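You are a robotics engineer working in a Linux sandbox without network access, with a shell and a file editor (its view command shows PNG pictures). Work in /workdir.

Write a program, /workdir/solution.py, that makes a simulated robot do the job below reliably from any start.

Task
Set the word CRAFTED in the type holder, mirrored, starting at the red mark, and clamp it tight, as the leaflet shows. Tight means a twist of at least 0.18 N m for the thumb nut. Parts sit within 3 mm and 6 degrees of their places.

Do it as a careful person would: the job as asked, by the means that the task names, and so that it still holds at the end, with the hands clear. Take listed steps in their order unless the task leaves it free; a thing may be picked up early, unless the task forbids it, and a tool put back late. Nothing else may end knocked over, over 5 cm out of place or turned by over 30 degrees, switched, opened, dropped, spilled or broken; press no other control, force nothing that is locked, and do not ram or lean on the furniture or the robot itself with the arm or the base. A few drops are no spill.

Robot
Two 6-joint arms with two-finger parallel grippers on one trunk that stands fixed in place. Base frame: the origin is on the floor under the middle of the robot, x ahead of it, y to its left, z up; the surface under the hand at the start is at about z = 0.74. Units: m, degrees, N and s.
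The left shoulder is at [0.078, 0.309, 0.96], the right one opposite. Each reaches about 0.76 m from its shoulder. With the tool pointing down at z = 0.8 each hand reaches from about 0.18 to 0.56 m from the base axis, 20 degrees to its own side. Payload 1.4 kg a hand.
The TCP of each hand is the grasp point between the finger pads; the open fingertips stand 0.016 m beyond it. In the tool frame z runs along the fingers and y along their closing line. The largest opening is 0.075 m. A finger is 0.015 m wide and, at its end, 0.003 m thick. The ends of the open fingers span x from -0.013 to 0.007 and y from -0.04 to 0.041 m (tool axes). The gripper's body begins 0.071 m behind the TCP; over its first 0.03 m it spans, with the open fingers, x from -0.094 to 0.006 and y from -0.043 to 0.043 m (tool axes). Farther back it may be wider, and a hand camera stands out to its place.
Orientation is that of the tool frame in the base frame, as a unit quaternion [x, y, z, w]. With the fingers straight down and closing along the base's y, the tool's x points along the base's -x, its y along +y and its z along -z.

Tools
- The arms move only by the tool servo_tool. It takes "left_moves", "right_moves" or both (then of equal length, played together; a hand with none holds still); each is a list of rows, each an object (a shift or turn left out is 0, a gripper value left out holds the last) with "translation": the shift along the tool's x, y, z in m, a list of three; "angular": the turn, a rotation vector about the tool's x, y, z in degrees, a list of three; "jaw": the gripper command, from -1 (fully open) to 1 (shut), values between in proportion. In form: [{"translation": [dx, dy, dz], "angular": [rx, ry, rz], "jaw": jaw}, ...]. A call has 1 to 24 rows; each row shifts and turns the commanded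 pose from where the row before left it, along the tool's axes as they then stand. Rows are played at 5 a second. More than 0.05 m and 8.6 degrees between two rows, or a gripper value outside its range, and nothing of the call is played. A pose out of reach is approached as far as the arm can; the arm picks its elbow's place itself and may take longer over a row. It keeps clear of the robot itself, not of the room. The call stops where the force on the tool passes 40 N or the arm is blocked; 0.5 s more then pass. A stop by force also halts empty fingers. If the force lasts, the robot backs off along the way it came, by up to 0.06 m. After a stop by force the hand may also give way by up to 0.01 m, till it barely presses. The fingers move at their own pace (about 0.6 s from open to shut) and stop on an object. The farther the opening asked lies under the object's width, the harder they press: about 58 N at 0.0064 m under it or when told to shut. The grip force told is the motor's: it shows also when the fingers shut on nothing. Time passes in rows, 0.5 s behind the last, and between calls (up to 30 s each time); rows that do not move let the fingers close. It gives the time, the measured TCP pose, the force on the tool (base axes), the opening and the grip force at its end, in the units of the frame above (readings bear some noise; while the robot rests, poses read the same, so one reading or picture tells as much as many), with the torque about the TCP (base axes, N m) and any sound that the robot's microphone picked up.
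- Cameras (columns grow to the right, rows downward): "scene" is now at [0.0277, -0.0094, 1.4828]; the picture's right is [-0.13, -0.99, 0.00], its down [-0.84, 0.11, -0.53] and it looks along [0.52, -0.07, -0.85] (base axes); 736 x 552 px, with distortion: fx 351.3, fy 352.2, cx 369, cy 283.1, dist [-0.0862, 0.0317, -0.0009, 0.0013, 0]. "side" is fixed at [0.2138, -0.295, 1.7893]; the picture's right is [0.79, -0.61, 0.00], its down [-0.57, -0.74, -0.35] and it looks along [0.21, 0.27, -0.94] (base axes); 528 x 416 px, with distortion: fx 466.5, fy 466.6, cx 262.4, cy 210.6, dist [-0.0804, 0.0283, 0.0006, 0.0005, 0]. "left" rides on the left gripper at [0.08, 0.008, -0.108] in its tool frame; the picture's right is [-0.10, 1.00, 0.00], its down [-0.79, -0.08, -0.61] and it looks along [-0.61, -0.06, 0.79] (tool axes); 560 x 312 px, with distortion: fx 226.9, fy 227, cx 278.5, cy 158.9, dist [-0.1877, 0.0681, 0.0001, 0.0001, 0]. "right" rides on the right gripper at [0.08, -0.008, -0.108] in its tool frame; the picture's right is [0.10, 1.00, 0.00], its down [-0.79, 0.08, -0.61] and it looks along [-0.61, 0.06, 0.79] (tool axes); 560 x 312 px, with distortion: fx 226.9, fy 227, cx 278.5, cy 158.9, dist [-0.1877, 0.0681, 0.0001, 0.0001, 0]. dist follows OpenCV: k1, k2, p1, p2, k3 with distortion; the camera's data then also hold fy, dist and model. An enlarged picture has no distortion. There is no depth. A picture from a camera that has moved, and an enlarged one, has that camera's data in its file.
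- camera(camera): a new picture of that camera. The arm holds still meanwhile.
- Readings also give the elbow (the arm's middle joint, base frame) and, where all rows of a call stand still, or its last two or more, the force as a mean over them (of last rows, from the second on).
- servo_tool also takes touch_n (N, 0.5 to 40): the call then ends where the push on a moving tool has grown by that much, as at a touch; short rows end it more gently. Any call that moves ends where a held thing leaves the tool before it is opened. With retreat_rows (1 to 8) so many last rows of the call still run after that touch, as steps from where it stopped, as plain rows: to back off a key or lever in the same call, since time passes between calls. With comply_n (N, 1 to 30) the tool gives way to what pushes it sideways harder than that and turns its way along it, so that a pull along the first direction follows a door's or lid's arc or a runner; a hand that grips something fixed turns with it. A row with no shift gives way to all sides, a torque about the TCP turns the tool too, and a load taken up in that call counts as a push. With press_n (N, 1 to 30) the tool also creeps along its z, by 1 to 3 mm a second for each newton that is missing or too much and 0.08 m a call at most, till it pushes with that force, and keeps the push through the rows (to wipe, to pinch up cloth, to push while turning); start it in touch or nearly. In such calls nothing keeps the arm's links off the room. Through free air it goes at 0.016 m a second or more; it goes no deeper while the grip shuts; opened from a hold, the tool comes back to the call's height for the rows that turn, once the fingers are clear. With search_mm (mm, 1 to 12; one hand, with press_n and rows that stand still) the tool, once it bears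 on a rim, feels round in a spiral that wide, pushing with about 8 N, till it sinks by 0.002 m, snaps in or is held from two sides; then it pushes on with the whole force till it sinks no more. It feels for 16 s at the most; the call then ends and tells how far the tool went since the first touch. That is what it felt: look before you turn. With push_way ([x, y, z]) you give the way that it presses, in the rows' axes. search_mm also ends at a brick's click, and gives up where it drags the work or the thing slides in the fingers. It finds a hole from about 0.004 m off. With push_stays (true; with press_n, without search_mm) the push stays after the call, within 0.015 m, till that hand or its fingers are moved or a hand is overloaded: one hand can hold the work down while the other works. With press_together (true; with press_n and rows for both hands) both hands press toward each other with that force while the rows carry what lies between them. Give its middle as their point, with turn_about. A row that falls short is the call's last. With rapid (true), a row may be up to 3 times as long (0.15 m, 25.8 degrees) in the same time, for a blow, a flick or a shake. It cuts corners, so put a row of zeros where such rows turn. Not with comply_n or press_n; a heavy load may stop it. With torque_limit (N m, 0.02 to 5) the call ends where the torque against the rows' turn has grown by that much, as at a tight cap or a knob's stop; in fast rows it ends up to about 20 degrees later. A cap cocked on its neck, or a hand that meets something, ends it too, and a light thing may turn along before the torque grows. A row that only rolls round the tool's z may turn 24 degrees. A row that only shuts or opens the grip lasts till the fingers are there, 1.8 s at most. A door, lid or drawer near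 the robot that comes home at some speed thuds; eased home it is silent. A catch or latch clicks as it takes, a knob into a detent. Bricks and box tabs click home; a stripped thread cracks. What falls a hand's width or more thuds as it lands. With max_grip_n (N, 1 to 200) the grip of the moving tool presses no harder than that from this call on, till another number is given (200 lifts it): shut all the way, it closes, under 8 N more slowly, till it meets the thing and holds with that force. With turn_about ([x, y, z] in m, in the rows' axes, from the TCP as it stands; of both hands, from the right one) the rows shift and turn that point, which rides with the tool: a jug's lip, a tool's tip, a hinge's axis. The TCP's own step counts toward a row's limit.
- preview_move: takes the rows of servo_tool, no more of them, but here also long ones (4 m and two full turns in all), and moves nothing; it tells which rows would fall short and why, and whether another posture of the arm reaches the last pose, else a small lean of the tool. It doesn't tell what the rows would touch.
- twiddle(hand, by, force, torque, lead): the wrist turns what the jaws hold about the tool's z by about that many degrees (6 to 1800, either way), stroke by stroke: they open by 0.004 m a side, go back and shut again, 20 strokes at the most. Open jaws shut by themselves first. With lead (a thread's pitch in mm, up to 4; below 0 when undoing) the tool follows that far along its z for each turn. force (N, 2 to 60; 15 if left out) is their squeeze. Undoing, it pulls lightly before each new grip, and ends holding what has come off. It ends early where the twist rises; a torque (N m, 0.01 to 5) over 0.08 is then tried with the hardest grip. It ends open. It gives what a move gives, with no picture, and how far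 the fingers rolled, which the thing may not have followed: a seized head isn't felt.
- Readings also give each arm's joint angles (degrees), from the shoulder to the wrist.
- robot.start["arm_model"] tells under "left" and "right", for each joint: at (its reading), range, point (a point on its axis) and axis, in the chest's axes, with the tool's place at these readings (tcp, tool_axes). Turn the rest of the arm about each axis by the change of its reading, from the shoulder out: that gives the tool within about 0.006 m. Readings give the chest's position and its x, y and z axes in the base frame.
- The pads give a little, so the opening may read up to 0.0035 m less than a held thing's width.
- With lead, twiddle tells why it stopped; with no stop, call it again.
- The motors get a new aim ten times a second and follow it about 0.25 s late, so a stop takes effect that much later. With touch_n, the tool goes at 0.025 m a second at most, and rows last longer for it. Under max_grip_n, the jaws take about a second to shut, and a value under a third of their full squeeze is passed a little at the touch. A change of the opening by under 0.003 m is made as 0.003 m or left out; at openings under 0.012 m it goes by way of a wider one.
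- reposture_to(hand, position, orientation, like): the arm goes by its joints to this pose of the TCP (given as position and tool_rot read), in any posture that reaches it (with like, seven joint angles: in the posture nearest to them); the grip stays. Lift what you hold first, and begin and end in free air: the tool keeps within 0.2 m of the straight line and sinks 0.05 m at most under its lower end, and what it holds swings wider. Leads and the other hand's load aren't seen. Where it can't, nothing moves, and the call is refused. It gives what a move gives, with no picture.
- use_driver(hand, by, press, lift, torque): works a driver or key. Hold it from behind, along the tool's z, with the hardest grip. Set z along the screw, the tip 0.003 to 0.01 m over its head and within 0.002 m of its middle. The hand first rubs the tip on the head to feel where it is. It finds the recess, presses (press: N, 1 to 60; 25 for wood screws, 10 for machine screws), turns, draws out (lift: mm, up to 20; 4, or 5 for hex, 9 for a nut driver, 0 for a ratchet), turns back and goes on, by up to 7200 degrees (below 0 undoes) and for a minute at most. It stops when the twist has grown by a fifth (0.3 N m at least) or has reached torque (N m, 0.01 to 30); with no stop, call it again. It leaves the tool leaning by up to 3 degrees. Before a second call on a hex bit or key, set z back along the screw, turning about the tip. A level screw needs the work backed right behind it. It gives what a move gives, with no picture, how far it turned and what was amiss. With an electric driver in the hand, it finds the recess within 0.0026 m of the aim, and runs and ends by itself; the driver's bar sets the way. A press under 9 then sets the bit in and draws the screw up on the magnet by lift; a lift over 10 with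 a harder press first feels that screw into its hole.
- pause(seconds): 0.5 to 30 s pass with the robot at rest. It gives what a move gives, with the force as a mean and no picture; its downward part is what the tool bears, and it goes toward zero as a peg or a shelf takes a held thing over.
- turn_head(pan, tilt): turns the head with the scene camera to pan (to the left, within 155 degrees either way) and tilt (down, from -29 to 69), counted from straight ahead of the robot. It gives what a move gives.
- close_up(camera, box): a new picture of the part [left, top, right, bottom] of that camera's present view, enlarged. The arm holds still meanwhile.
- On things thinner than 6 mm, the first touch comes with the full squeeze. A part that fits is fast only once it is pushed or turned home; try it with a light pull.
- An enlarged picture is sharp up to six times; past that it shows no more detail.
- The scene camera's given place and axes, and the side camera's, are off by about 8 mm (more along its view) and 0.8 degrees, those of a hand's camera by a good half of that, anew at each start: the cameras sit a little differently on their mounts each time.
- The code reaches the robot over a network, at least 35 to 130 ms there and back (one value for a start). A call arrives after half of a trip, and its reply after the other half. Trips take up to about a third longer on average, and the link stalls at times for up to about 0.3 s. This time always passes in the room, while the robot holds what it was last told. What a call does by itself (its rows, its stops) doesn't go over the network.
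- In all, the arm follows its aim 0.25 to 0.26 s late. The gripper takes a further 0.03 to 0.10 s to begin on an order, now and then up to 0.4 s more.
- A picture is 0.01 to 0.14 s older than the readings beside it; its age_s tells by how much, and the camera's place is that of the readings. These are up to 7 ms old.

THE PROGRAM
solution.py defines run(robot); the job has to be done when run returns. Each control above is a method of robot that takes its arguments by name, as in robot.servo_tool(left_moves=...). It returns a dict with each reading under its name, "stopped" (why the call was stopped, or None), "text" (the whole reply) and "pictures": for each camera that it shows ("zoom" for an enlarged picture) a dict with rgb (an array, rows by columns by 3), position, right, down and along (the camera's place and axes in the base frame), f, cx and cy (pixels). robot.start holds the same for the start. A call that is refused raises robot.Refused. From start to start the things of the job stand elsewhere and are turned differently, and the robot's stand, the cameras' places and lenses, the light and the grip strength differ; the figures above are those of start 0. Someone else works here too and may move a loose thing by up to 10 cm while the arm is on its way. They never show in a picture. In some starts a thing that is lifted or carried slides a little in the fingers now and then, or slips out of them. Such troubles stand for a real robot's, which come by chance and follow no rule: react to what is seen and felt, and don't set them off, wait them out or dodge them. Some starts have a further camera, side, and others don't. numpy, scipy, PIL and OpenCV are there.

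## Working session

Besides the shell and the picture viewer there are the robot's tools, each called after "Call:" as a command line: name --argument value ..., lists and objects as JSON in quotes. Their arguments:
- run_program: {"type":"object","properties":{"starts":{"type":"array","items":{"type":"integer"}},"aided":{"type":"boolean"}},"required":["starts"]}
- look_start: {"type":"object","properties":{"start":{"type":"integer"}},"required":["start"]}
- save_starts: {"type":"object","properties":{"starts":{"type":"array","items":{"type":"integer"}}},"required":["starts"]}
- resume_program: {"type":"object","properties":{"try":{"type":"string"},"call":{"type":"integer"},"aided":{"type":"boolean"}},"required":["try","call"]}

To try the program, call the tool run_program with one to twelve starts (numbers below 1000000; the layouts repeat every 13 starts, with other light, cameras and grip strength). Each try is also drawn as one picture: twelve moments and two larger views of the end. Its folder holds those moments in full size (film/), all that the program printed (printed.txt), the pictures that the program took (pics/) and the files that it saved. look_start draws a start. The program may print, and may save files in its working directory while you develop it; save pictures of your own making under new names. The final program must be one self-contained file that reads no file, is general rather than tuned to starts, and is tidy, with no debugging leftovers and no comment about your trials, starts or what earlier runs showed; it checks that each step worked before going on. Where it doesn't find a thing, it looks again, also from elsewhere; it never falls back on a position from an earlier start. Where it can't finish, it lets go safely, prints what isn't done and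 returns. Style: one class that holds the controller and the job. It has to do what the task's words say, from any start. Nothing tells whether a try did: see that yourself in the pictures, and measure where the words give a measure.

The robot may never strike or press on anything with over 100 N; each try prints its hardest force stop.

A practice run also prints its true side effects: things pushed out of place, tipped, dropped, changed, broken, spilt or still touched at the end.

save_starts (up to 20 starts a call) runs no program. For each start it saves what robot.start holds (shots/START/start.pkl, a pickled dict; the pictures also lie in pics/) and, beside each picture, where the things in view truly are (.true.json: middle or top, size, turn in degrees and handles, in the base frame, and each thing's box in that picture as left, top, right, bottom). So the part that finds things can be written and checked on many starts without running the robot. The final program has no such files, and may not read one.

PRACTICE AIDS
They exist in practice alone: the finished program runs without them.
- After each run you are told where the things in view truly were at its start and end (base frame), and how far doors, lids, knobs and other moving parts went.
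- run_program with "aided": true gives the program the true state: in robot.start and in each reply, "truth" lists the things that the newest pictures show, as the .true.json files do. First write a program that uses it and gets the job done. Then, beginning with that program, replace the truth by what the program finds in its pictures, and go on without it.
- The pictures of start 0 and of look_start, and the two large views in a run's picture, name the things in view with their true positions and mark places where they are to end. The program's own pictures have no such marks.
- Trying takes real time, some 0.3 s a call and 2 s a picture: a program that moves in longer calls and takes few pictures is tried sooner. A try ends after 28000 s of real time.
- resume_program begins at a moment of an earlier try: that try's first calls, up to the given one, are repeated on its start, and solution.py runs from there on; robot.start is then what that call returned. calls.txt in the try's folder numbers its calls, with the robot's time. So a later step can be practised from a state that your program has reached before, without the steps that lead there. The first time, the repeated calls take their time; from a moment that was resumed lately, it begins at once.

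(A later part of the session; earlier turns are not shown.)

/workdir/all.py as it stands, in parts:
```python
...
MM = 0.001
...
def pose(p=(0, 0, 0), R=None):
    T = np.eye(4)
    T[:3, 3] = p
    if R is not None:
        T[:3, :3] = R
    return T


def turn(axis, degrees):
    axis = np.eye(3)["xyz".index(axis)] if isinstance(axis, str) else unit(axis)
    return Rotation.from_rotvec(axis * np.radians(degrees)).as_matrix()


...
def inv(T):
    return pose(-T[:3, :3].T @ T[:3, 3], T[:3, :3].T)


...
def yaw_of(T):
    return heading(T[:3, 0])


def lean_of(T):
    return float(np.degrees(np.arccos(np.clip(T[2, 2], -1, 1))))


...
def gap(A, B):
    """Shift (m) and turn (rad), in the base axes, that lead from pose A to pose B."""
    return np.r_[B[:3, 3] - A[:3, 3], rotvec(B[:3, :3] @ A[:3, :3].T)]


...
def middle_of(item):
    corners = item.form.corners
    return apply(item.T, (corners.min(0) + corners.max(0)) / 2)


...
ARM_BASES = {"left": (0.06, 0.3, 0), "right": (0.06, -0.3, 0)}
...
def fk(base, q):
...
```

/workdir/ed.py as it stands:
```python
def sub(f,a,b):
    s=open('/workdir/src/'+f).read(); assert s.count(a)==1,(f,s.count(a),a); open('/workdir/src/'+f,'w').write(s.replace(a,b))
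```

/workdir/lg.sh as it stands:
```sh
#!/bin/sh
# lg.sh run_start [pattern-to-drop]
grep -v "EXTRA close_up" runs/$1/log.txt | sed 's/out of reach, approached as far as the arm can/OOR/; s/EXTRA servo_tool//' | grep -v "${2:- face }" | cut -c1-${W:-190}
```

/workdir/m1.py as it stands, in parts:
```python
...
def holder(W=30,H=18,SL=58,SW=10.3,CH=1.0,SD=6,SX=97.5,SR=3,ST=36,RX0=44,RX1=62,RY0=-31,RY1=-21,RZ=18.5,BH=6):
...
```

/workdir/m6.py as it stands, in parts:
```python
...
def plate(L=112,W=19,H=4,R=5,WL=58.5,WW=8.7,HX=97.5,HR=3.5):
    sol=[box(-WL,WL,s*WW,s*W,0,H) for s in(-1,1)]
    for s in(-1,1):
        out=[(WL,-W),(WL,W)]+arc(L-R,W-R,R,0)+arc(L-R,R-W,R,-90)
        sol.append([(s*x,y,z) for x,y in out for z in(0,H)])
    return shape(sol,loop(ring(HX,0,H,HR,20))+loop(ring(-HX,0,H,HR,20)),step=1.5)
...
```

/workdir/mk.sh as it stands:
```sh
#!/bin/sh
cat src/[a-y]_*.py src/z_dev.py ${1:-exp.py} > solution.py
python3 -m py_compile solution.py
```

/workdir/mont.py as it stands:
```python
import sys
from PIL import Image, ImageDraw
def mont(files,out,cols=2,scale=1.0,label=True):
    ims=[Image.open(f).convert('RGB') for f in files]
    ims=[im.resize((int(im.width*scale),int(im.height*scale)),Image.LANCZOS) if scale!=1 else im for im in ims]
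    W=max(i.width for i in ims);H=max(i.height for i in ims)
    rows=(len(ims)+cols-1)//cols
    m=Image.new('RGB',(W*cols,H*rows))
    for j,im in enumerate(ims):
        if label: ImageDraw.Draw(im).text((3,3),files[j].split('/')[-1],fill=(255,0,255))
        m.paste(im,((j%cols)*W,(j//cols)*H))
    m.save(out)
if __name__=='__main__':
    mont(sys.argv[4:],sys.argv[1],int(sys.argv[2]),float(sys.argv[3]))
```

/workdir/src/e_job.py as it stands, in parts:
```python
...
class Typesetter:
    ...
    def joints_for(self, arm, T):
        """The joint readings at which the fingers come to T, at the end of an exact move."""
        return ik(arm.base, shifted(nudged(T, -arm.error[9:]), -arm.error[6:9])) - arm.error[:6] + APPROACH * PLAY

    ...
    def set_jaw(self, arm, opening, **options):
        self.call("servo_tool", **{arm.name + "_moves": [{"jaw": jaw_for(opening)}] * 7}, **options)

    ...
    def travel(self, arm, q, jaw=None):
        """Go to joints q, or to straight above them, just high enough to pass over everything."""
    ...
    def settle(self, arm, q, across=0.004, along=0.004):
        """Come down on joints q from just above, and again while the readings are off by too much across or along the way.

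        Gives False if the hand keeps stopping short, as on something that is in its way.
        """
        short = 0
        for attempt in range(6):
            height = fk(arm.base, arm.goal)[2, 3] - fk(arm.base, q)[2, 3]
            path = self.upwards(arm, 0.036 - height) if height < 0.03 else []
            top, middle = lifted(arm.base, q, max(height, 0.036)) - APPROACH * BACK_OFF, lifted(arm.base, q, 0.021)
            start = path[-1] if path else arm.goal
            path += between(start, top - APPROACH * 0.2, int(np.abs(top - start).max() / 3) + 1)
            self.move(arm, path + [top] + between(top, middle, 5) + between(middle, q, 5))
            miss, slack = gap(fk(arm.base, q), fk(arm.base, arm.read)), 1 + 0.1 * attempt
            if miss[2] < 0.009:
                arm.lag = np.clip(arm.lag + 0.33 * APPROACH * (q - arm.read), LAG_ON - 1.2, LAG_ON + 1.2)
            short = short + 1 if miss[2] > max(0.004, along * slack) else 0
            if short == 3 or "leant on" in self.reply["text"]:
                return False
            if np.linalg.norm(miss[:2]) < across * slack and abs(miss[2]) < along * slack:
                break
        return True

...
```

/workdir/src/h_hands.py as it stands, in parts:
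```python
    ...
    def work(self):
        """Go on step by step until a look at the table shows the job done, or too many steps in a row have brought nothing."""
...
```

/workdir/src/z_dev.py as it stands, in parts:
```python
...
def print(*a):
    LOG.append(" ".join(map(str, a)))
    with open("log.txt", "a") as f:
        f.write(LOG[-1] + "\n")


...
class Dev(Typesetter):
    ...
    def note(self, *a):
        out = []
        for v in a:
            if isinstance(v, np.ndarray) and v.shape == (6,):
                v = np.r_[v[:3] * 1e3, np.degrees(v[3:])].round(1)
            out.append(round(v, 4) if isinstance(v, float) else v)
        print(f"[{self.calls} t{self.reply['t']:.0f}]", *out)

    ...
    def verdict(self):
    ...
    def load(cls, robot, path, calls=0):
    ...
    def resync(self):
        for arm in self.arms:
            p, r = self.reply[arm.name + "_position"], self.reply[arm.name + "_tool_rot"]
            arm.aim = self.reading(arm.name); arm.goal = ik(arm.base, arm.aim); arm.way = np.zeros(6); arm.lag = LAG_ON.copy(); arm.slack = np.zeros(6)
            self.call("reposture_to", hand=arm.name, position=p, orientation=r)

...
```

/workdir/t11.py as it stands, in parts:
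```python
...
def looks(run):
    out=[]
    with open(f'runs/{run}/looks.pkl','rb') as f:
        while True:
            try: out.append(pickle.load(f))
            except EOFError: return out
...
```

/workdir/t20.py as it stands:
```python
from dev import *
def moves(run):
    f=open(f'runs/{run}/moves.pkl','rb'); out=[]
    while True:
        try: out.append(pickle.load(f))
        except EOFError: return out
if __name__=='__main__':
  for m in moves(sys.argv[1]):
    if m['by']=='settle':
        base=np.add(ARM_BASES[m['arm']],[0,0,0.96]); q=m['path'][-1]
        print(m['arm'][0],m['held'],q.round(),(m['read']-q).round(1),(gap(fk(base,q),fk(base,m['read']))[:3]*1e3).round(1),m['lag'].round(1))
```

```bash
cd /workdir && W=230 ./lg.sh 061_start109 | grep -v -E " row | stud |seated" | grep -B8 -A6 "STOP"; cat > t24.py <<'E'
from t20 import *
run=sys.argv[1]; key=np.array(eval(sys.argv[2]))
ms=moves(run)
for i,m in enumerate(ms):
    q=m['path'][-1]
    if np.abs(q-key).max()<float(sys.argv[3]):
        base=np.add(ARM_BASES[m['arm']],[0,0,0.96])
        print(i,m['by'][:7],m['arm'][0],m['held'],q.round(),(m['read']-q).round(1),(gap(fk(base,q),fk(base,m['read']))[:3]*1e3).round(1),m['lag'].round(1))
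E
python3 t24.py 061_start110 "[-15,73,48,8,11,-10]" 7 | head -14;  python3 t24.py 061_start109 "[-9,31,142,-39,-29,25]" 10 | head -12
```

```text
184 travel l None [-15.  69.  48.  11.  11. -10.] [-0.6  0.9 -0.5  1.4 -0.6 -0. ] [ -6.7  -7.7 -11.2] [ 0.3  2.1 -0.7  1.   0.9  0.6]
185 settle l None [-15.  69.  48.  11.  11. -10.] [-0.   0.5 -1.4  0.8 -0.2 -0. ] [ 1.8 -1.6  1.9] [ 0.3  2.1 -0.7  1.   0.9  0.6]
186 settle l None [-15.  74.  47.   8.  12. -10.] [-0.1 -0.1 -0.7  0.1  0.1 -0.1] [ 2.5 -2.   5.5] [ 0.3  1.9 -0.2  1.3  0.9  0.7]
187 settle l None [-15.  74.  47.   8.  12. -10.] [ 0.   0.2 -1.1  0.6 -0.3 -0.1] [ 2.4 -1.3  4.1] [0.3 1.9 0.  1.4 0.9 0.7]
188 settle l None [-15.  74.  47.   8.  12. -10.] [ 0.  -0.2 -0.2 -0.2 -0.1  0.1] [ 2.  -0.5  4.3] [0.3 1.9 0.4 1.6 1.  0.7]
190 travel l None [-15.  69.  48.  11.  11. -10.] [-0.6 -0.   1.3  0.3 -0.4 -0.1] [-8.2 -6.8 -9.9] [0.3 2.  0.5 1.5 1.  0.7]
191 settle l None [-15.  69.  48.  11.  11. -10.] [0.  0.  0.2 0.  0.2 0. ] [-0.9  1.1 -1.9] [0.3 2.  0.5 1.5 1.  0.7]
192 settle l None [-15.  72.  50.   5.  10. -10.] [ 0.  -0.1 -0.5  0.1 -0.2 -0.1] [ 2.  -0.6  3.9] [0.3 2.  0.4 1.5 1.  0.7]
193 settle l None [-15.  72.  50.   5.  10. -10.] [ 0.1  0.1 -0.1 -0.2 -0.3 -0.1] [ 0.8 -0.   0.4] [0.3 2.  0.6 1.5 1.  0.7]
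194 take l D [-15.  70.  51.   7.  10.  -9.] [ 0.1  1.3  0.1  0.2  0.1 -0.2] [ -4.4   2.  -15.3] [0.4 2.  0.6 1.5 1.1 0.8]
161 settle l None [ -9.  35. 138. -39. -32.  26.] [-0.2 -1.  -0.1 -2.  -0.1  0.1] [ 9.6 -2.8 11.4] [0.4 1.3 0.6 1.2 0.5 0.7]
162 settle l None [ -9.  35. 138. -39. -32.  26.] [-0.1 -1.   0.  -2.  -0.2  0.2] [ 9.4 -2.3 11.4] [0.4 1.3 0.6 1.2 0.5 0.7]
163 settle l None [ -9.  35. 138. -39. -32.  26.] [-0.  -0.9 -0.1 -1.9 -0.3  0.1] [ 9.6 -2.4 11.3] [0.4 1.3 0.6 1.2 0.5 0.7]
```

```bash
cd /workdir && W=230 ./lg.sh 061_start109 | grep -v -E "\] row |\] stud |seated" | grep -B7 -A6 "STOP"; echo == 113;  W=200 ./lg.sh 061_start113 | grep -v -E "\] row |\] stud |seated|\] plate" | grep -B7 -A5 "^Looking"
```

```text
[281 t535] plate 0.226 0.68 0.754 0.1
[283 t535] survey 10 [('nut', 'u', 0.55), ('brass', 's', 0.65)]
[283 t535] advance T upright right direct [29.0, 70.0, 44.0, 44.0, 35.0, -62.0]
[288 t548] take T [-1.2 -0.7  2.5]
[293 t563] take T [0.8 0.5 1.5]
[300 t585] take T [-3.2 -1.6 -4.3]
[307 t607] take T [-3.  -1.3 -0.9]
[308 t610] STOP servo_tool stopped in row 10 (right hand): the force on the tool passed its limit at 40 N (the readings are from after the stop); the commanded pose is now the measured one
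Looking again, as the right arm stopped in row 10 (right hand): the force on the tool passed its limit at 40 N (the readings are from after the stop); the commanded pose is now the measured one.
[313 t616] plate 0.213 0.16 0.74 0.0
[314 t616] plate 0.226 0.68 0.754 0.1
[317 t616] survey 10 [('nut', 'u', 0.55), ('brass', 's', 0.67), ('brass', 's', 0.57)]
[321 t638] inspected T brass side 0.67 lean 104 0.751 None
[321 t638] advance brass side left (array([0.29, 0.18]), 58) [-24.0, 71.0, 47.0, 44.0, -38.0, 63.0]
== 113
[121 t230] survey 12 [('nut', 'u', 0.52), ('brass', 'f', 0.49)]
[124 t240] inspected A brass front 0.84 lean 78 0.752 None
[124 t240] advance brass front left (array([ 0.4 , -0.01]), 150) [-15.0, 45.0, 93.0, 38.0, 3.0, -26.0]
[130 t260] take brass [ 0.1 -0.1  1.2]
[145 t284] survey 12 [('nut', 'u', 0.52), ('brass', 'f', 0.64)]
[148 t295] inspected A T upright 0.75 lean 0 0.761 None
[169 t343] inspected A unknown upright 0.0 lean 0 0.755 None
Looking again, as the A is not to be seen.
[177 t346] survey 12 [('brass', 'f', 0.62), ('nut', 'u', 0.51)]
[180 t361] inspected A brass front 0.71 lean 98 0.75 None
[180 t361] advance brass front right (array([ 0.38, -0.  ]), -150) [28.0, 35.0, 135.0, -37.0, 19.0, -17.0]
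[185 t379] take brass [ 0.  -0.1 -0.1]
[191 t392] held brass ok 0.71 [-1.5  0.1  1.8  0.3  0.1  0.3]
--
[992 t2246] look l holder ok 0.57 1003 item [-0.3 -0.   0.  -0.   0.  -0. ] tool [ 0.4  0.1 -0.1  0.  -0.1  0.1]
[992 t2246] stroke 0.06 25.7267
[1008 t2266] twists 0.08 [0.0, 0.03, 0.03, 0.03, 0.01, 0.03, 0.04, 0.09, 0.12, 0.14, 0.2, 0.21, 0.24, 0.31]
[1012 t2272] stroke 0.31 25.4323
[1016 t2282] survey 1 []
[1023 t2311] heights [26.0]
[1025 t2315] opening 0.0369
Looking again, as the grip on the nut is wrong.
[1032 t2325] survey 1 []
[1043 t2366] heights [26.4]
[1046 t2371] twists 0.06 [0.43]
[1050 t2375] stroke 0.43 26.1665
[1055 t2385] survey 0 []
```

```bash
cd /workdir && python3 t24.py 061_start109 "[29,70,44,44,35,-62]" 12 | head -24; R=runs/061_start109; python3 mont.py m.png 3 0.9 $R/v028[5-9]_look_T.jpg $R/v029*_look_T.jpg $R/v030*_look_T.jpg $R/v0317_survey.jpg
```

```text
115 travel r None [ 29.  67.  44.  47.  35. -62.] [ 0.6  0.4 -0.5 -0.7 -0.4  0.6] [-0.3  6.1 -1. ] [0.3 1.5 0.3 1.1 0.8 0.5]
116 settle r None [ 29.  67.  44.  47.  35. -62.] [ 0.1 -0.3  0.8 -0.  -0.4 -0. ] [-2.4 -0.9 -1.9] [0.3 1.5 0.3 1.1 0.8 0.5]
117 settle r None [ 29.  72.  39.  47.  35. -64.] [-0.1 -0.3  0.5 -0.1  0.1 -0.3] [-0.2 -0.7  1. ] [0.4 1.6 0.1 1.1 1.  0.5]
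118 settle r None [ 29.  74.  37.  49.  35. -64.] [ 0.   0.3  0.7 -0.1 -0.  -0.1] [-3.3 -1.5 -7. ] [ 0.3  1.7 -0.1  1.1  0.9  0.6]
119 settle r None [ 29.  74.  37.  49.  35. -64.] [ 0.  -0.1  0.8 -0.7  0.  -0. ] [-0.5 -0.1 -2.7] [ 0.4  1.6 -0.3  1.   0.9  0.7]
120 settle r None [ 29.  74.  37.  49.  35. -64.] [ 0.   0.6 -0.3 -0.  -0.2 -0.1] [-0.3 -0.6 -4.9] [ 0.4  1.6 -0.6  0.8  0.9  0.7]
121 settle r None [ 29.  74.  37.  49.  35. -64.] [ 0.  -0.3  0.4 -0.2  0.1  0.1] [-0.2  0.5  1.4] [ 0.4  1.4 -0.5  0.8  1.   0.7]
122 settle r None [ 29.  75.  35.  51.  36. -66.] [-0.  -0.6  0.5 -0.3  0.1  0. ] [0.6 0.5 3.6] [ 0.4  1.5 -0.6  0.7  0.9  0.7]
123 settle r None [ 29.  75.  35.  51.  36. -66.] [-0.1 -0.4 -0.   0.3  0.1 -0.2] [ 0.3 -0.4  3.5] [ 0.4  1.7 -0.8  0.6  0.9  0.7]
124 settle r None [ 29.  75.  35.  51.  36. -66.] [ 0.   0.3 -1.7  1.3 -0.1 -0.1] [1.4 0.7 5.2] [ 0.4  1.8 -0.8  0.7  0.9  0.7]
125 settle r None [ 29.  75.  35.  51.  36. -66.] [-0.1 -0.5  0.4 -0.6  0.1  0.2] [1.7 0.9 3.4] [ 0.4  1.7 -0.2  1.2  0.9  0.8]
126 settle r None [ 29.  75.  35.  51.  36. -66.] [ 0.   0.2  0.7 -0.2 -0.   0.1] [-2.9 -1.2 -5.6] [ 0.3  1.9 -0.3  1.   0.9  0.7]
127 settle r None [ 29.  75.  35.  51.  36. -66.] [ 0.   0.4 -0.2  0.3 -0.  -0.1] [-1.5 -0.7 -3.1] [ 0.4  1.8 -0.5  0.9  0.9  0.7]
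```

View /workdir/m.png

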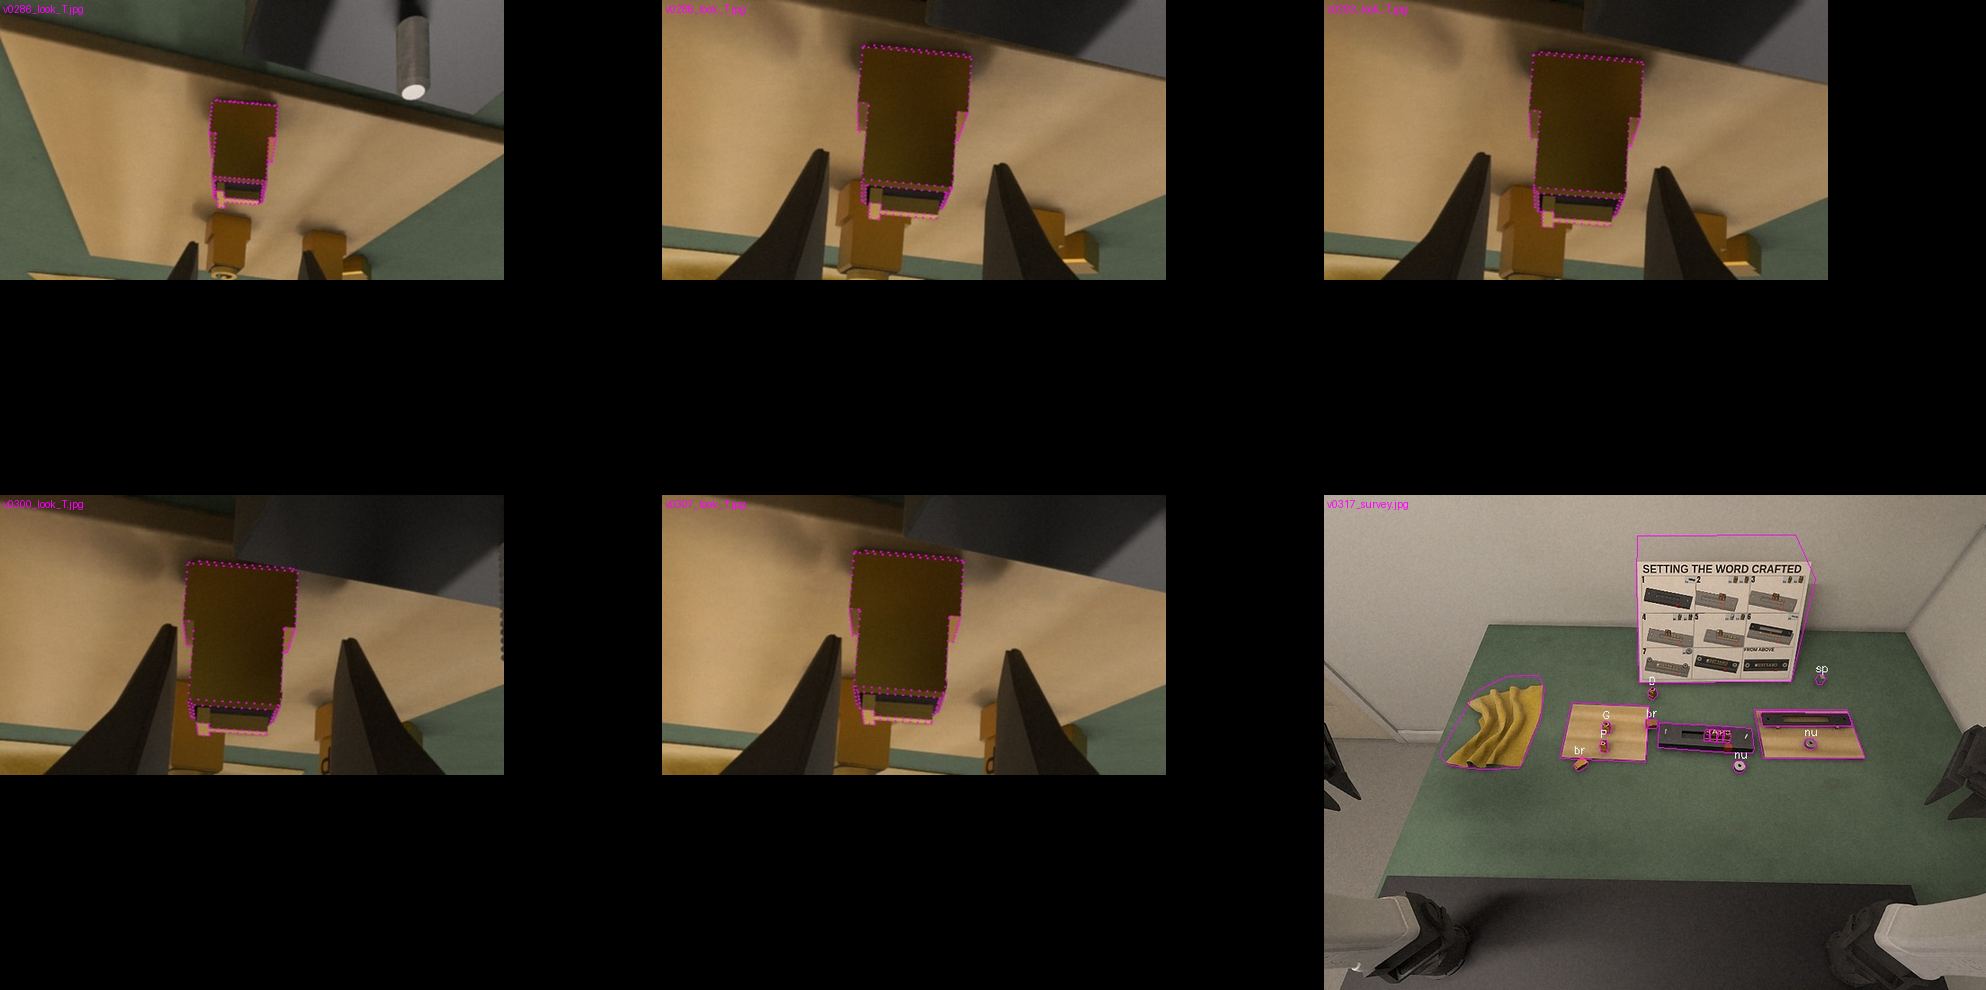

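```bash
cd /workdir && python3 - <<'E'
from t20 import *
ms=moves('061_start109')
for i in range(128,137):
    m=ms[i]; q=m['path'][-1]; base=np.add(ARM_BASES[m['arm']],[0,0,0.96])
    print(i,m['by'][:7],q.round(),(m['read']-q).round(1),(gap(fk(base,q),fk(base,m['read']))[:3]*1e3).round(1),m['lag'].round(1))
for i in (134,):
    m=ms[i]
    print(m['before'].round(1), m['read'].round(1)); print(m['path'].round(1))
f=open('runs/061_start109/looks.pkl','rb')
while True:
    try: d=pickle.load(f)
    except EOFError: break
    if d['by']=='look' and 284<d['call']<309:
        g=gap(d['T'],d['found'].T)
        print(d['call'],round(d['found'].support,2),np.r_[g[:3]*1e3,np.degrees(g[3:])].round(1),'T',d['T'][:3,3].round(4),round(yaw_of(d['T']),1))
E
```

```text
128 settle [ 29.  76.  31.  53.  36. -66.] [-0.  -0.3  0.5 -0.6 -0.   0.2] [1.3 0.6 1.4] [ 0.4  1.7 -0.5  1.   0.9  0.7]
129 settle [ 29.  76.  31.  53.  36. -66.] [-0.   0.2  0.5 -0.2 -0.1  0. ] [-1.3 -1.2 -4.4] [ 0.4  1.8 -0.6  0.8  0.9  0.6]
130 settle [ 29.  76.  31.  53.  36. -66.] [-0.   1.4 -1.3 -0.2  0.1 -0.1] [ 1.8  1.  -6.2] [ 0.3  1.8 -0.8  0.7  0.9  0.6]
131 settle [ 29.  76.  31.  53.  36. -66.] [-0.  -0.2 -0.3  0.6  0.1 -0.1] [-0.6 -0.1  3.1] [ 0.3  1.3 -0.4  0.7  0.9  0.7]
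132 settle [ 29.  76.  31.  53.  36. -66.] [-0.2 -0.2 -0.3 -0.   0.6  0. ] [1.7 0.8 4.2] [ 0.3  1.4 -0.3  0.9  0.9  0.7]
133 settle [ 29.  76.  31.  53.  36. -66.] [ 0.1 -0.3  0.7  0.  -0.2 -0.1] [-1.9 -0.7 -1.1] [ 0.3  1.5 -0.2  0.9  0.7  0.7]
134 settle [ 29.  80.  24.  57.  36. -67.] [ 1.3 -3.5  5.1  2.3 -1.1 -1.5] [-21.2  -1.2   3.9] [ 0.3  1.5 -0.4  0.9  0.7  0.7]
135 travel [-40.  -5. 105.  73.   0.   0.] [-1.6 -2.4  0.7 -1.9  2.5 -2. ] [ 2.4 -3.1  6.2] [ 0.3  1.5 -0.4  0.9  0.7  0.7]
136 travel [34. 60. 52. 42. -3.  3.] [ 0.7  0.  -0.1  0.8 -0.3  0.3] [-5.6  3.7 -0.3] [ 0.3  1.5 -0.4  0.9  0.7  0.7]
[ 29.1  75.8  31.9  52.6  35.8 -65.9] [ 30.3  76.2  28.8  59.5  35.  -68.2]
[[ 29.1  75.1  31.2  53.4  36.  -65.9]
 [ 29.1  74.1  31.2  54.1  36.  -65.9]
 [ 29.1  73.1  31.2  54.8  36.  -65.9]
 [ 29.1  72.1  31.2  55.4  36.  -65.9]
 [ 29.4  73.   28.9  56.6  35.5 -66.5]
 [ 29.8  73.9  26.6  57.7  35.  -67.2]
 [ 30.2  74.8  24.3  58.9  34.6 -67.9]
 [ 30.5  75.6  22.   60.1  34.1 -68.5]
 [ 30.3  75.8  22.2  59.9  34.3 -68.3]
 [ 30.1  76.2  22.5  59.6  34.7 -68. ]
 [ 29.8  76.5  22.8  59.4  35.  -67.7]
 [ 29.6  76.8  23.1  59.2  35.4 -67.4]
 [ 29.3  77.1  23.4  59.   35.7 -67. ]
 [ 29.   77.4  23.7  58.8  36.1 -66.7]
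 [ 29.   77.9  23.7  58.5  36.1 -66.7]
 [ 29.   78.4  23.7  58.1  36.1 -66.7]
 [ 29.   78.8  23.7  57.8  36.1 -66.7]
 [ 29.   79.3  23.7  57.4  36.1 -66.7]
 [ 29.   79.7  23.7  57.1  36.1 -66.7]]
286 0.86 [ 3.2  2.4  0.2  0.  -0.5  1.6] T [0.5334 0.0355 0.746 ] -83.2
288 0.83 [ 0.9  0.2 -1.6  0.1  0.4 -0. ] T [0.5338 0.0359 0.746 ] -81.8
293 0.81 [-1.   0.1 -0.4  0.2 -0.   1.5] T [0.5342 0.036  0.7458] -81.8
300 0.76 [ 2.7  1.4  2.4  0.1 -0.2  0.3] T [0.5338 0.036  0.7458] -80.4
307 0.82 [ 2.2  1.1  0.2 -0.1  0.1  0.7] T [0.5347 0.0365 0.746 ] -80.2
```

```bash
cd /workdir && python3 - <<'E'
from ed import sub
sub('e_job.py','max(0.004, along * slack)','max(0.005, along * slack)')
E
cat > exp_falls.tpl <<'E'


class Done(Exception):
    pass


class Fall(Dev):
    drops = DROPS
    since = 0

    def survey(self):
        super().survey()
        self.note("PLATE", self.plate_on, self.plate and (middle_of(self.plate).round(3).tolist(), round(yaw_of(self.plate.T)), round(lean_of(self.plate.T))), [(t["centre"], t.get("yaw"), t.get("tilt")) for t in self.truth if t["name"] == "clamp plate"])
        if self.plate_on:
            raise Done

    def set_plate(self, arm, place):
        builtins.print("held again after", self.calls - self.since, "calls;", len(self.drops), "drops left")
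        self.since, self.stalls, self.detours = self.calls, 0, 0
        if not self.drops:
            return super().set_plate(arm, place)
        dx, dy, dz, cant, yaw = self.drops.pop(0)
        self.note("DROP", dx, dy, dz, cant, yaw)
        T = self.holder.T @ pose(np.array([dx, dy, 36 + dz]) * MM, turn("z", yaw) @ turn("x", cant))
        q = self.joints_for(arm, T @ inv(arm.hold))
        q[2] = max(q[2], 26)
        self.travel(arm, q)
        self.settle(arm, q, 0.004, 0.006)
        self.set_jaw(arm, arm.opening + 0.012)
        arm.held = None


def run(robot):
    J = Fall.load(robot, "051_start47/held.pkl")
    J.calls = 0
    J.resync()
    J.set_plate(J.arms[1], None)
    with suppress(Done):
        J.work()
    J.verdict()
E
cat > mkfs.sh <<'E'
#!/bin/sh
sed "s#DROPS#[$1]#" exp_falls.tpl > exp_tmp.py && ./mk.sh exp_tmp.py
E
chmod +x mkfs.sh; ./mkfs.sh "(200,25,22,0,5),(160,15,20,0,4),(120,12,24,0,3),(140,0,20,0,-2),(90,4,20,0,1),(60,0,20,0,1),(30,2,20,0,0)"
```

```text
(no output)
```

Call:
resume_program --try "051_start47" --call 494 --aided true

```text
start 47: the program ran to its end; ended at 3303 s after 921 calls; force stops 0; side effects: none; picture: runs/065_start47/film.png
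truly, at the start (base frame, m): type holder middle [0.536, 0.023, 0.758], turned -94.0 degrees; brass letter c middle [0.521, 0.315, 0.761], turned -39.0 degrees; brass letter r middle [0.654, 0.286, 0.748], turned -173.0 degrees; brass letter a middle [0.422, 0.146, 0.755], turned 36.0 degrees; brass letter f middle [0.6, 0.166, 0.761], turned -113.0 degrees; brass letter t middle [0.54, 0.203, 0.761], turned 89.0 degrees; brass letter e middle [0.403, 0.275, 0.755], turned -11.0 degrees; brass letter d middle [0.603, 0.241, 0.761], turned -1.0 degrees; blank spacer middle [0.45, -0.101, 0.752], turned -166.0 degrees; clamp plate middle [0.574, -0.256, 0.756], turned -85.0 degrees; thumb nut middle [0.504, -0.258, 0.751], turned 95.0 degrees; thumb nut middle [0.365, -0.126, 0.745], turned -15.0 degrees; clamp plate board middle [0.539, -0.26, 0.747], turned -85.0 degrees; yellow duster middle [0.541, 0.534, 0.75], its own corners [[0.682, 0.457, 0.741], [0.616, 0.642, 0.741], [0.437, 0.636, 0.743], [0.431, 0.46, 0.741]], 58% lying open; brass letter p middle [0.487, 0.265, 0.761], turned 89.0 degrees; brass letter g middle [0.54, 0.265, 0.761], turned -94.0 degrees
truly, at the end (base frame, m): type holder middle [0.514, 0.01, 0.758], turned -101.0 degrees; brass letter c middle [0.505, -0.04, 0.765], turned -101.0 degrees; brass letter r middle [0.508, -0.025, 0.765], turned -101.0 degrees; brass letter a middle [0.512, -0.01, 0.765], turned -101.0 degrees; brass letter f middle [0.514, 0.005, 0.765], turned -101.0 degrees; brass letter t middle [0.517, 0.018, 0.765], turned -101.0 degrees; brass letter e middle [0.519, 0.031, 0.765], turned -101.0 degrees; brass letter d middle [0.522, 0.045, 0.765], turned -101.0 degrees; blank spacer middle [0.525, 0.059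, 0.763], turned -100.0 degrees; clamp plate middle [0.52, -0.117, 0.759], turned -114.0 degrees; thumb nut middle [0.495, -0.261, 0.751], turned 96.0 degrees; thumb nut middle [0.365, -0.126, 0.745], turned -15.0 degrees; brass letter p middle [0.487, 0.265, 0.761], turned 89.0 degrees; yellow duster middle [0.541, 0.534, 0.75], its own corners [[0.682, 0.457, 0.741], [0.616, 0.642, 0.741], [0.437, 0.636, 0.743], [0.431, 0.46, 0.741]], 58% lying open; brass letter g middle [0.54, 0.265, 0.761], turned -94.0 degrees; letter board middle [0.54, 0.265, 0.743], turned -90.0 degrees
held again after 2 calls; 7 drops left
held again after 26 calls; 6 drops left
held again after 717 calls; 5 drops left
cpu 595; setbacks 18: the plate is not to be seen x4; no hand can get at the C x1; the brass isn't between the fingers x2; no hand can get at the brass x1; something stops the hand above the E x2; the right arm stopped in row 9 (right hand): the held thing left the tool; the commanded pose is now the measured one x1; the D doesn't go into the slot x1; the grip on the plate is wrong x1; the plate isn't where it was x4;  ['Not done: put the plate on, put a nut on, put a nut on, tighten a nut, tighten a nut, tighten a nut']
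```

```bash
cd /workdir && W=170 ./lg.sh $(ls runs | tail -1) | grep -E "DROP|PLATE|Looking|advance|Not done" | head -70
```

```text
[2 t1056] DROP 200 25 22 0 5
[11 t1071] PLATE False ([0.554, -0.171, 0.757], -90, 5) [([0.552, -0.174, 0.757], -91.0, 5)]
[11 t1071] advance plate upright right direct [4.0, 66.0, 57.0, 55.0, 45.0, -87.0]
[28 t1114] DROP 160 15 20 0 4
[39 t1133] PLATE False None [([0.538, -0.136, 0.767], -96.0, 15)]
Looking again, as the plate is not to be seen.
[71 t1217] PLATE False ([0.539, -0.13, 0.768], -104, 12) [([0.538, -0.136, 0.767], -96.0, 15)]
Looking again, as no hand can get at the C.
[105 t1304] PLATE False None [([0.538, -0.136, 0.767], -96.0, 15)]
[108 t1328] advance brass head right (array([0.38, 0.08]), -105) [25.0, 66.0, 51.0, 46.0, 30.0, -58.0]
Looking again, as the brass isn't between the fingers.
[121 t1376] PLATE False None [([0.538, -0.136, 0.767], -96.0, 15)]
[125 t1398] advance R upright left (array([ 0.35, -0.  ]), -75) [-27.0, 67.0, 49.0, 46.0, -35.0, 62.0]
[151 t1465] PLATE False None [([0.538, -0.136, 0.767], -96.0, 15)]
[151 t1465] advance D upright left (array([0.35, 0.28]), 75) [-22.0, 63.0, 54.0, 52.0, -27.0, 69.0]
[175 t1523] PLATE False ([0.541, -0.132, 0.765], -96, 15) [([0.538, -0.136, 0.767], -96.0, 15)]
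Looking again, as no hand can get at the brass.
[182 t1558] PLATE False ([0.541, -0.132, 0.765], -96, 15) [([0.538, -0.136, 0.767], -96.0, 15)]
[182 t1558] advance E upright left (array([0.35, 0.12]), -135) [-30.0, 62.0, 55.0, 44.0, 10.0, -25.0]
Looking again, as something stops the hand above the E.
[192 t1582] PLATE False ([0.541, -0.132, 0.765], -96, 15) [([0.538, -0.136, 0.767], -96.0, 15)]
[192 t1582] advance E upright left (array([0.35, 0.12]), -135) [-31.0, 53.0, 76.0, 23.0, 14.0, -23.0]
Looking again, as something stops the hand above the E.
[202 t1607] PLATE False ([0.541, -0.132, 0.765], -96, 15) [([0.538, -0.136, 0.767], -96.0, 15)]
[202 t1607] advance E upright left (array([0.32, 0.12]), -105) [-23.0, 65.0, 50.0, 53.0, -27.0, 69.0]
[225 t1652] PLATE False ([0.541, -0.132, 0.765], -96, 15) [([0.538, -0.136, 0.767], -96.0, 15)]
[225 t1652] advance F upright right (array([ 0.32, -0.24]), 120) [26.0, 56.0, 78.0, 8.0, 33.0, -35.0]
Looking again, as the right arm stopped in row 9 (right hand): the held thing left the tool; the commanded pose is now the measured one.
[245 t1686] PLATE False ([0.531, -0.138, 0.765], -90, 13) [([0.528, -0.141, 0.766], -90.0, 14)]
[245 t1686] advance T upright right (array([ 0.35, -0.24]), -45) [38.0, 68.0, 46.0, 48.0, -22.0, 43.0]
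[265 t1728] PLATE False ([0.531, -0.138, 0.765], -90, 13) [([0.528, -0.141, 0.766], -90.0, 14)]
[265 t1728] advance R upright right (array([0.29, 0.2 ]), -105) [28.0, 40.0, 109.0, 19.0, 49.0, -73.0]
[292 t1779] PLATE False ([0.531, -0.138, 0.765], -90, 13) [([0.528, -0.141, 0.766], -90.0, 14)]
[292 t1779] advance R upright left direct [-9.0, 20.0, 138.0, 27.0, -34.0, 98.0]
[319 t1829] PLATE False ([0.536, -0.142, 0.759], -91, 5) [([0.533, -0.146, 0.76], -92.0, 6)]
[319 t1829] advance A upright right direct [40.0, 42.0, 97.0, 32.0, 23.0, -65.0]
[351 t1896] PLATE False ([0.536, -0.143, 0.759], -91, 6) [([0.533, -0.146, 0.76], -92.0, 6)]
[354 t1906] advance brass side left (array([0.36, 0.01]), -120) [-40.0, 41.0, 101.0, 29.0, 14.0, -56.0]
[380 t1963] PLATE False ([0.536, -0.143, 0.759], -91, 6) [([0.533, -0.146, 0.76], -92.0, 6)]
[413 t2033] advance brass head left (array([0.41, 0.08]), -165) [-1.0, 25.0, 130.0, 25.0, -24.0, 90.0]
Looking again, as the brass isn't between the fingers.
[427 t2066] PLATE False ([0.536, -0.143, 0.759], -91, 6) [([0.533, -0.146, 0.76], -92.0, 6)]
[430 t2078] advance brass side left (array([0.32, 0.02]), -90) [-55.0, 37.0, 107.0, 27.0, -12.0, 59.0]
[453 t2127] PLATE False ([0.536, -0.143, 0.759], -91, 6) [([0.533, -0.146, 0.76], -92.0, 6)]
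[456 t2138] advance brass side right (array([0.35, 0.  ]), -45) [35.0, 33.0, 133.0, -20.0, 38.0, -42.0]
[481 t2191] PLATE False ([0.536, -0.143, 0.759], -91, 6) [([0.533, -0.146, 0.76], -92.0, 6)]
[481 t2191] advance F upright left direct [-47.0, 30.0, 120.0, -2.0, 2.0, -1.0]
[505 t2236] PLATE False ([0.536, -0.143, 0.759], -91, 6) [([0.533, -0.146, 0.76], -92.0, 6)]
[505 t2236] advance T upright right (array([ 0.38, -0.  ]), -15) [11.0, 20.0, 135.0, 8.0, 7.0, -20.0]
[528 t2278] PLATE False ([0.536, -0.143, 0.759], -91, 6) [([0.533, -0.146, 0.76], -92.0, 6)]
[528 t2278] advance T upright left direct [-47.0, 38.0, 104.0, 15.0, 14.0, -29.0]
[554 t2331] PLATE False ([0.536, -0.143, 0.759], -91, 6) [([0.533, -0.146, 0.76], -92.0, 6)]
[554 t2331] advance E upright left direct [-29.0, 24.0, 127.0, 22.0, -23.0, 76.0]
[580 t2380] PLATE False ([0.536, -0.143, 0.759], -91, 6) [([0.533, -0.146, 0.76], -92.0, 6)]
[580 t2380] advance D upright left direct [-10.0, 21.0, 131.0, 24.0, 21.0, -83.0]
Looking again, as the D doesn't go into the slot.
[632 t2505] PLATE False ([0.536, -0.143, 0.759], -91, 6) [([0.533, -0.146, 0.76], -92.0, 6)]
[632 t2505] advance D upright left direct [-10.0, 22.0, 129.0, 25.0, 21.0, -82.0]
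[676 t2610] PLATE False ([0.536, -0.143, 0.759], -91, 6) [([0.533, -0.146, 0.76], -92.0, 6)]
[679 t2619] advance spacer side left (array([0.29, 0.08]), -105) [-41.0, 47.0, 113.0, 40.0, 37.0, 57.0]
[700 t2662] PLATE False ([0.536, -0.143, 0.759], -91, 6) [([0.533, -0.146, 0.76], -92.0, 6)]
[700 t2662] advance spacer upright left direct [-39.0, 23.0, 130.0, 17.0, -21.0, 65.0]
[729 t2723] PLATE False ([0.536, -0.143, 0.759], -91, 6) [([0.533, -0.146, 0.76], -92.0, 6)]
[729 t2723] advance plate upright right direct [10.0, 59.0, 66.0, 49.0, 35.0, -78.0]
[745 t2762] DROP 120 12 24 0 3
[756 t2776] PLATE False None [([0.52, -0.117, 0.759], -114.0, 35)]
Looking again, as the plate is not to be seen.
[788 t2855] PLATE False None [([0.52, -0.117, 0.759], -114.0, 35)]
Looking again, as the plate is not to be seen.
[821 t2933] PLATE False None [([0.52, -0.117, 0.759], -114.0, 35)]
```

```bash
cd /workdir && cat t23.py; ls runs/051_start47/s*.pkl | tail -30 | tr '\n' ' '; ls runs/065_start47/pics | head -12 | tr '\n' ' '; grep -h PLATE runs/05[2-8]_start47/log.txt runs/060_start47/log.txt | cut -c1-150 | head -9
```

```text
from dev import *
import re
def zoomview(path,T):
    j=json.load(open(path[:-4]+'.json')); j['rgb']=cv2.imread(path)[:,:,::-1]
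    return view_of(j,T)
def sample_of(run):
    c=max(int(re.findall(r's(\d+)\.pkl',f)[0]) for f in glob.glob(f'runs/{run}/s*.pkl'))
    J=state(run,c); pics=sorted(glob.glob(f'runs/{run}/pics/*_zoom.png'))
    wide=zoomview(pics[0],J.head); close=zoomview(pics[1],J.head)
    covers=[(i.form,i.T) for i in J.row]
    found=locate(close,J.holder.form,J.holder.T,spread_of([0.015,0.015,0.0003],[0.3,0.3,3]),covers,0.02)
    level=flat([*found.T[:2,3],TABLE],yaw_of(found.T)); close.T=level@inv(found.T)@close.T
    tr=re.findall(r'PLATE.*(\[\(.*\)\])$',open(f'runs/{run}/log.txt').read(),re.M)[0]
    return J,wide,close,tr,found.support
def rested(J,view,start):
    form=plate_shape()
    poses = np.array([pose(on_plane(view, project(view, start[:3, 3]), TABLE + z), start[:3, :3]) for z in np.arange(50) * MM])
    points = placed(poses, form.points[::3])
    blocked = (clearance(points, [J.holder, *J.row, *J.boards]) < -0.0015) | (points[..., 2].min(1) < TABLE - 0.001)
    return poses[np.argmin(blocked)]
def search(J,wide,close):
    form=plate_shape(); out=[]
    guesses=[best_shift(wide,form,J.holder.T@pose([0,0,0.025],turn('z',yaw)@turn('x',cant)),(),0.07) for cant in (-60,-35,0,35,60) for yaw in range(-12,13,3)]
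    covers=[(i.form,i.T) for i in [J.holder,*J.row]]
    for s,T in sorted(guesses,key=lambda g:-g[0])[:10]:
        T=rested(J,close,T)
        f=locate(close,form,T,spread_of([0.01,0.01,0.002],8),covers,0.008)
        f.T=rested(J,close,f.T)
        out.append((f.support,s,f))
    return sorted(out,key=lambda o:-o[0])
if __name__=='__main__':
  ims=[]
  for run in sys.argv[1:]:
    J,wide,close,tr,hs=sample_of(run); t=time.time()
    out=search(J,wide,close)
    seat=J.holder.T@pose([0,0,PLATE_SEAT*MM])
    print(run,tr,'holder',round(hs,2),'seated',round(fit(close,plate_shape(),seat,spread_of(0.0003,0.2),[(i.form,i.T) for i in J.row],reaches=(3,2,2)).support,2),round(time.time()-t))
    for sup,s,f in out[:4]: print('   ',round(sup,2),round(s,2),f.count,apply(f.T,[0,0,.002]).round(3),round(yaw_of(f.T)),round(lean_of(f.T)))
runs/051_start47/s39.pkl runs/051_start47/s7.pkl 1004_zoom.json 1004_zoom.png 1013_zoom.json 1013_zoom.png 1014_zoom.json 1014_zoom.png 1015_zoom.json 1015_zoom.png 1018_zoom.json 1018_zoom.png 1024_zoom.json 1024_zoom.png [12 t1080] PLATE True ([0.537, 0.027, 0.764], -93, 0) [([0.499, -0.003, 0.757], -94.0, 60)]
[10 t1068] PLATE False ([0.481, 0.009, 0.742], -94, 0) [([0.481, 0.005, 0.742], -94.0, 0)]
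[10 t1072] PLATE False None [([0.529, 0.023, 0.776], -92.0, 40)]
[11 t1072] PLATE False None [([0.523, 0.03, 0.777], -95.0, 35)]
[11 t1075] PLATE False None [([0.528, 0.024, 0.777], -98.0, 35)]
[12 t1074] PLATE False ([0.586, -0.031, 0.747], -91, 1) [([0.587, -0.038, 0.745], -93.0, 2)]
[11 t1075] PLATE True ([0.537, 0.027, 0.764], -93, 0) [([0.5, 0.005, 0.757], -94.0, 60)]
[10 t1069] PLATE False ([0.484, 0.008, 0.766], -97, 15) [([0.492, 0.004, 0.755], -96.0, 45)]
[20 t1105] PLATE False ([0.486, 0.008, 0.763], -96, 10) [([0.492, 0.004, 0.755], -96.0, 45)]
```

```bash
cd /workdir; ls; wc -l src/*; cat build.py; cat mk.sh
```

```text
__pycache__
a.txt
all.py
arm.pkl
b.txt
base0.py
build.py
dev.py
ed.py
exp.py
exp_drop.py
exp_drop2.py
exp_fall.tpl
exp_falls.tpl
exp_full.py
exp_hold.py
exp_plate.tpl
exp_res.py
exp_res.tpl
exp_tmp.py
exp_wig.tpl
exp_wig2.py
exp_wig3.py
exp_wig4.tpl
final.py
final_v1.py
he.pkl
kin0.py
lg.sh
m.png
m1.py
m2.py
m3.py
m4.py
m5.py
m6.py
m7.py
m8.py
m9.py
mk.sh
mkf.sh
mkfs.sh
mkp.sh
mkr.sh
mkw.sh
mon.txt
mont.py
pics
plot.py
runs
shots
solution.py
src
src_v1
src_v2
src_v3
src_v4
src_v5
src_v6
src_v7
start0
t1.py
t10.py
t11.py
t12.py
t13.py
t14.py
t15.py
t16.py
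t17.py
t18.py
t19.py
t2.py
t20.py
t21.py
t22.py
t23.py
t24.py
t3.py
t4.py
t5.py
t6.py
t7.py
t8.py
t9.py
t_plan.py
t_survey.py
tru.py
v1.py
v2.py
v3.py
v4.py
v5.py
vw.py
   319 src/a_geom.py
   112 src/b_parts.py
   196 src/c_find.py
   218 src/d_arm.py
   346 src/e_job.py
   330 src/f_survey.py
   173 src/g_plan.py
   374 src/h_hands.py
     4 src/head.txt
   205 src/z_dev.py
  2277 total
"""Builds final.py: the sources without the development notes."""
import ast, glob, sys
text = open('src/head.txt').read() + "".join(open(f).read() for f in sorted(glob.glob('src/[a-y]_*.py')))
lines = [l for l in text.split("\n") if not l.strip().startswith(("self.note(", "self.note2("))]
text = "\n".join(lines).rstrip("\n") + "\n\n\ndef run(robot):\n    Typesetter(robot).work()\n"
ast.parse(text)
open('final.py', 'w').write(text)
print(len(lines), "lines; longest", max(map(len, lines)))
#!/bin/sh
cat src/[a-y]_*.py src/z_dev.py ${1:-exp.py} > solution.py
python3 -m py_compile solution.py
```

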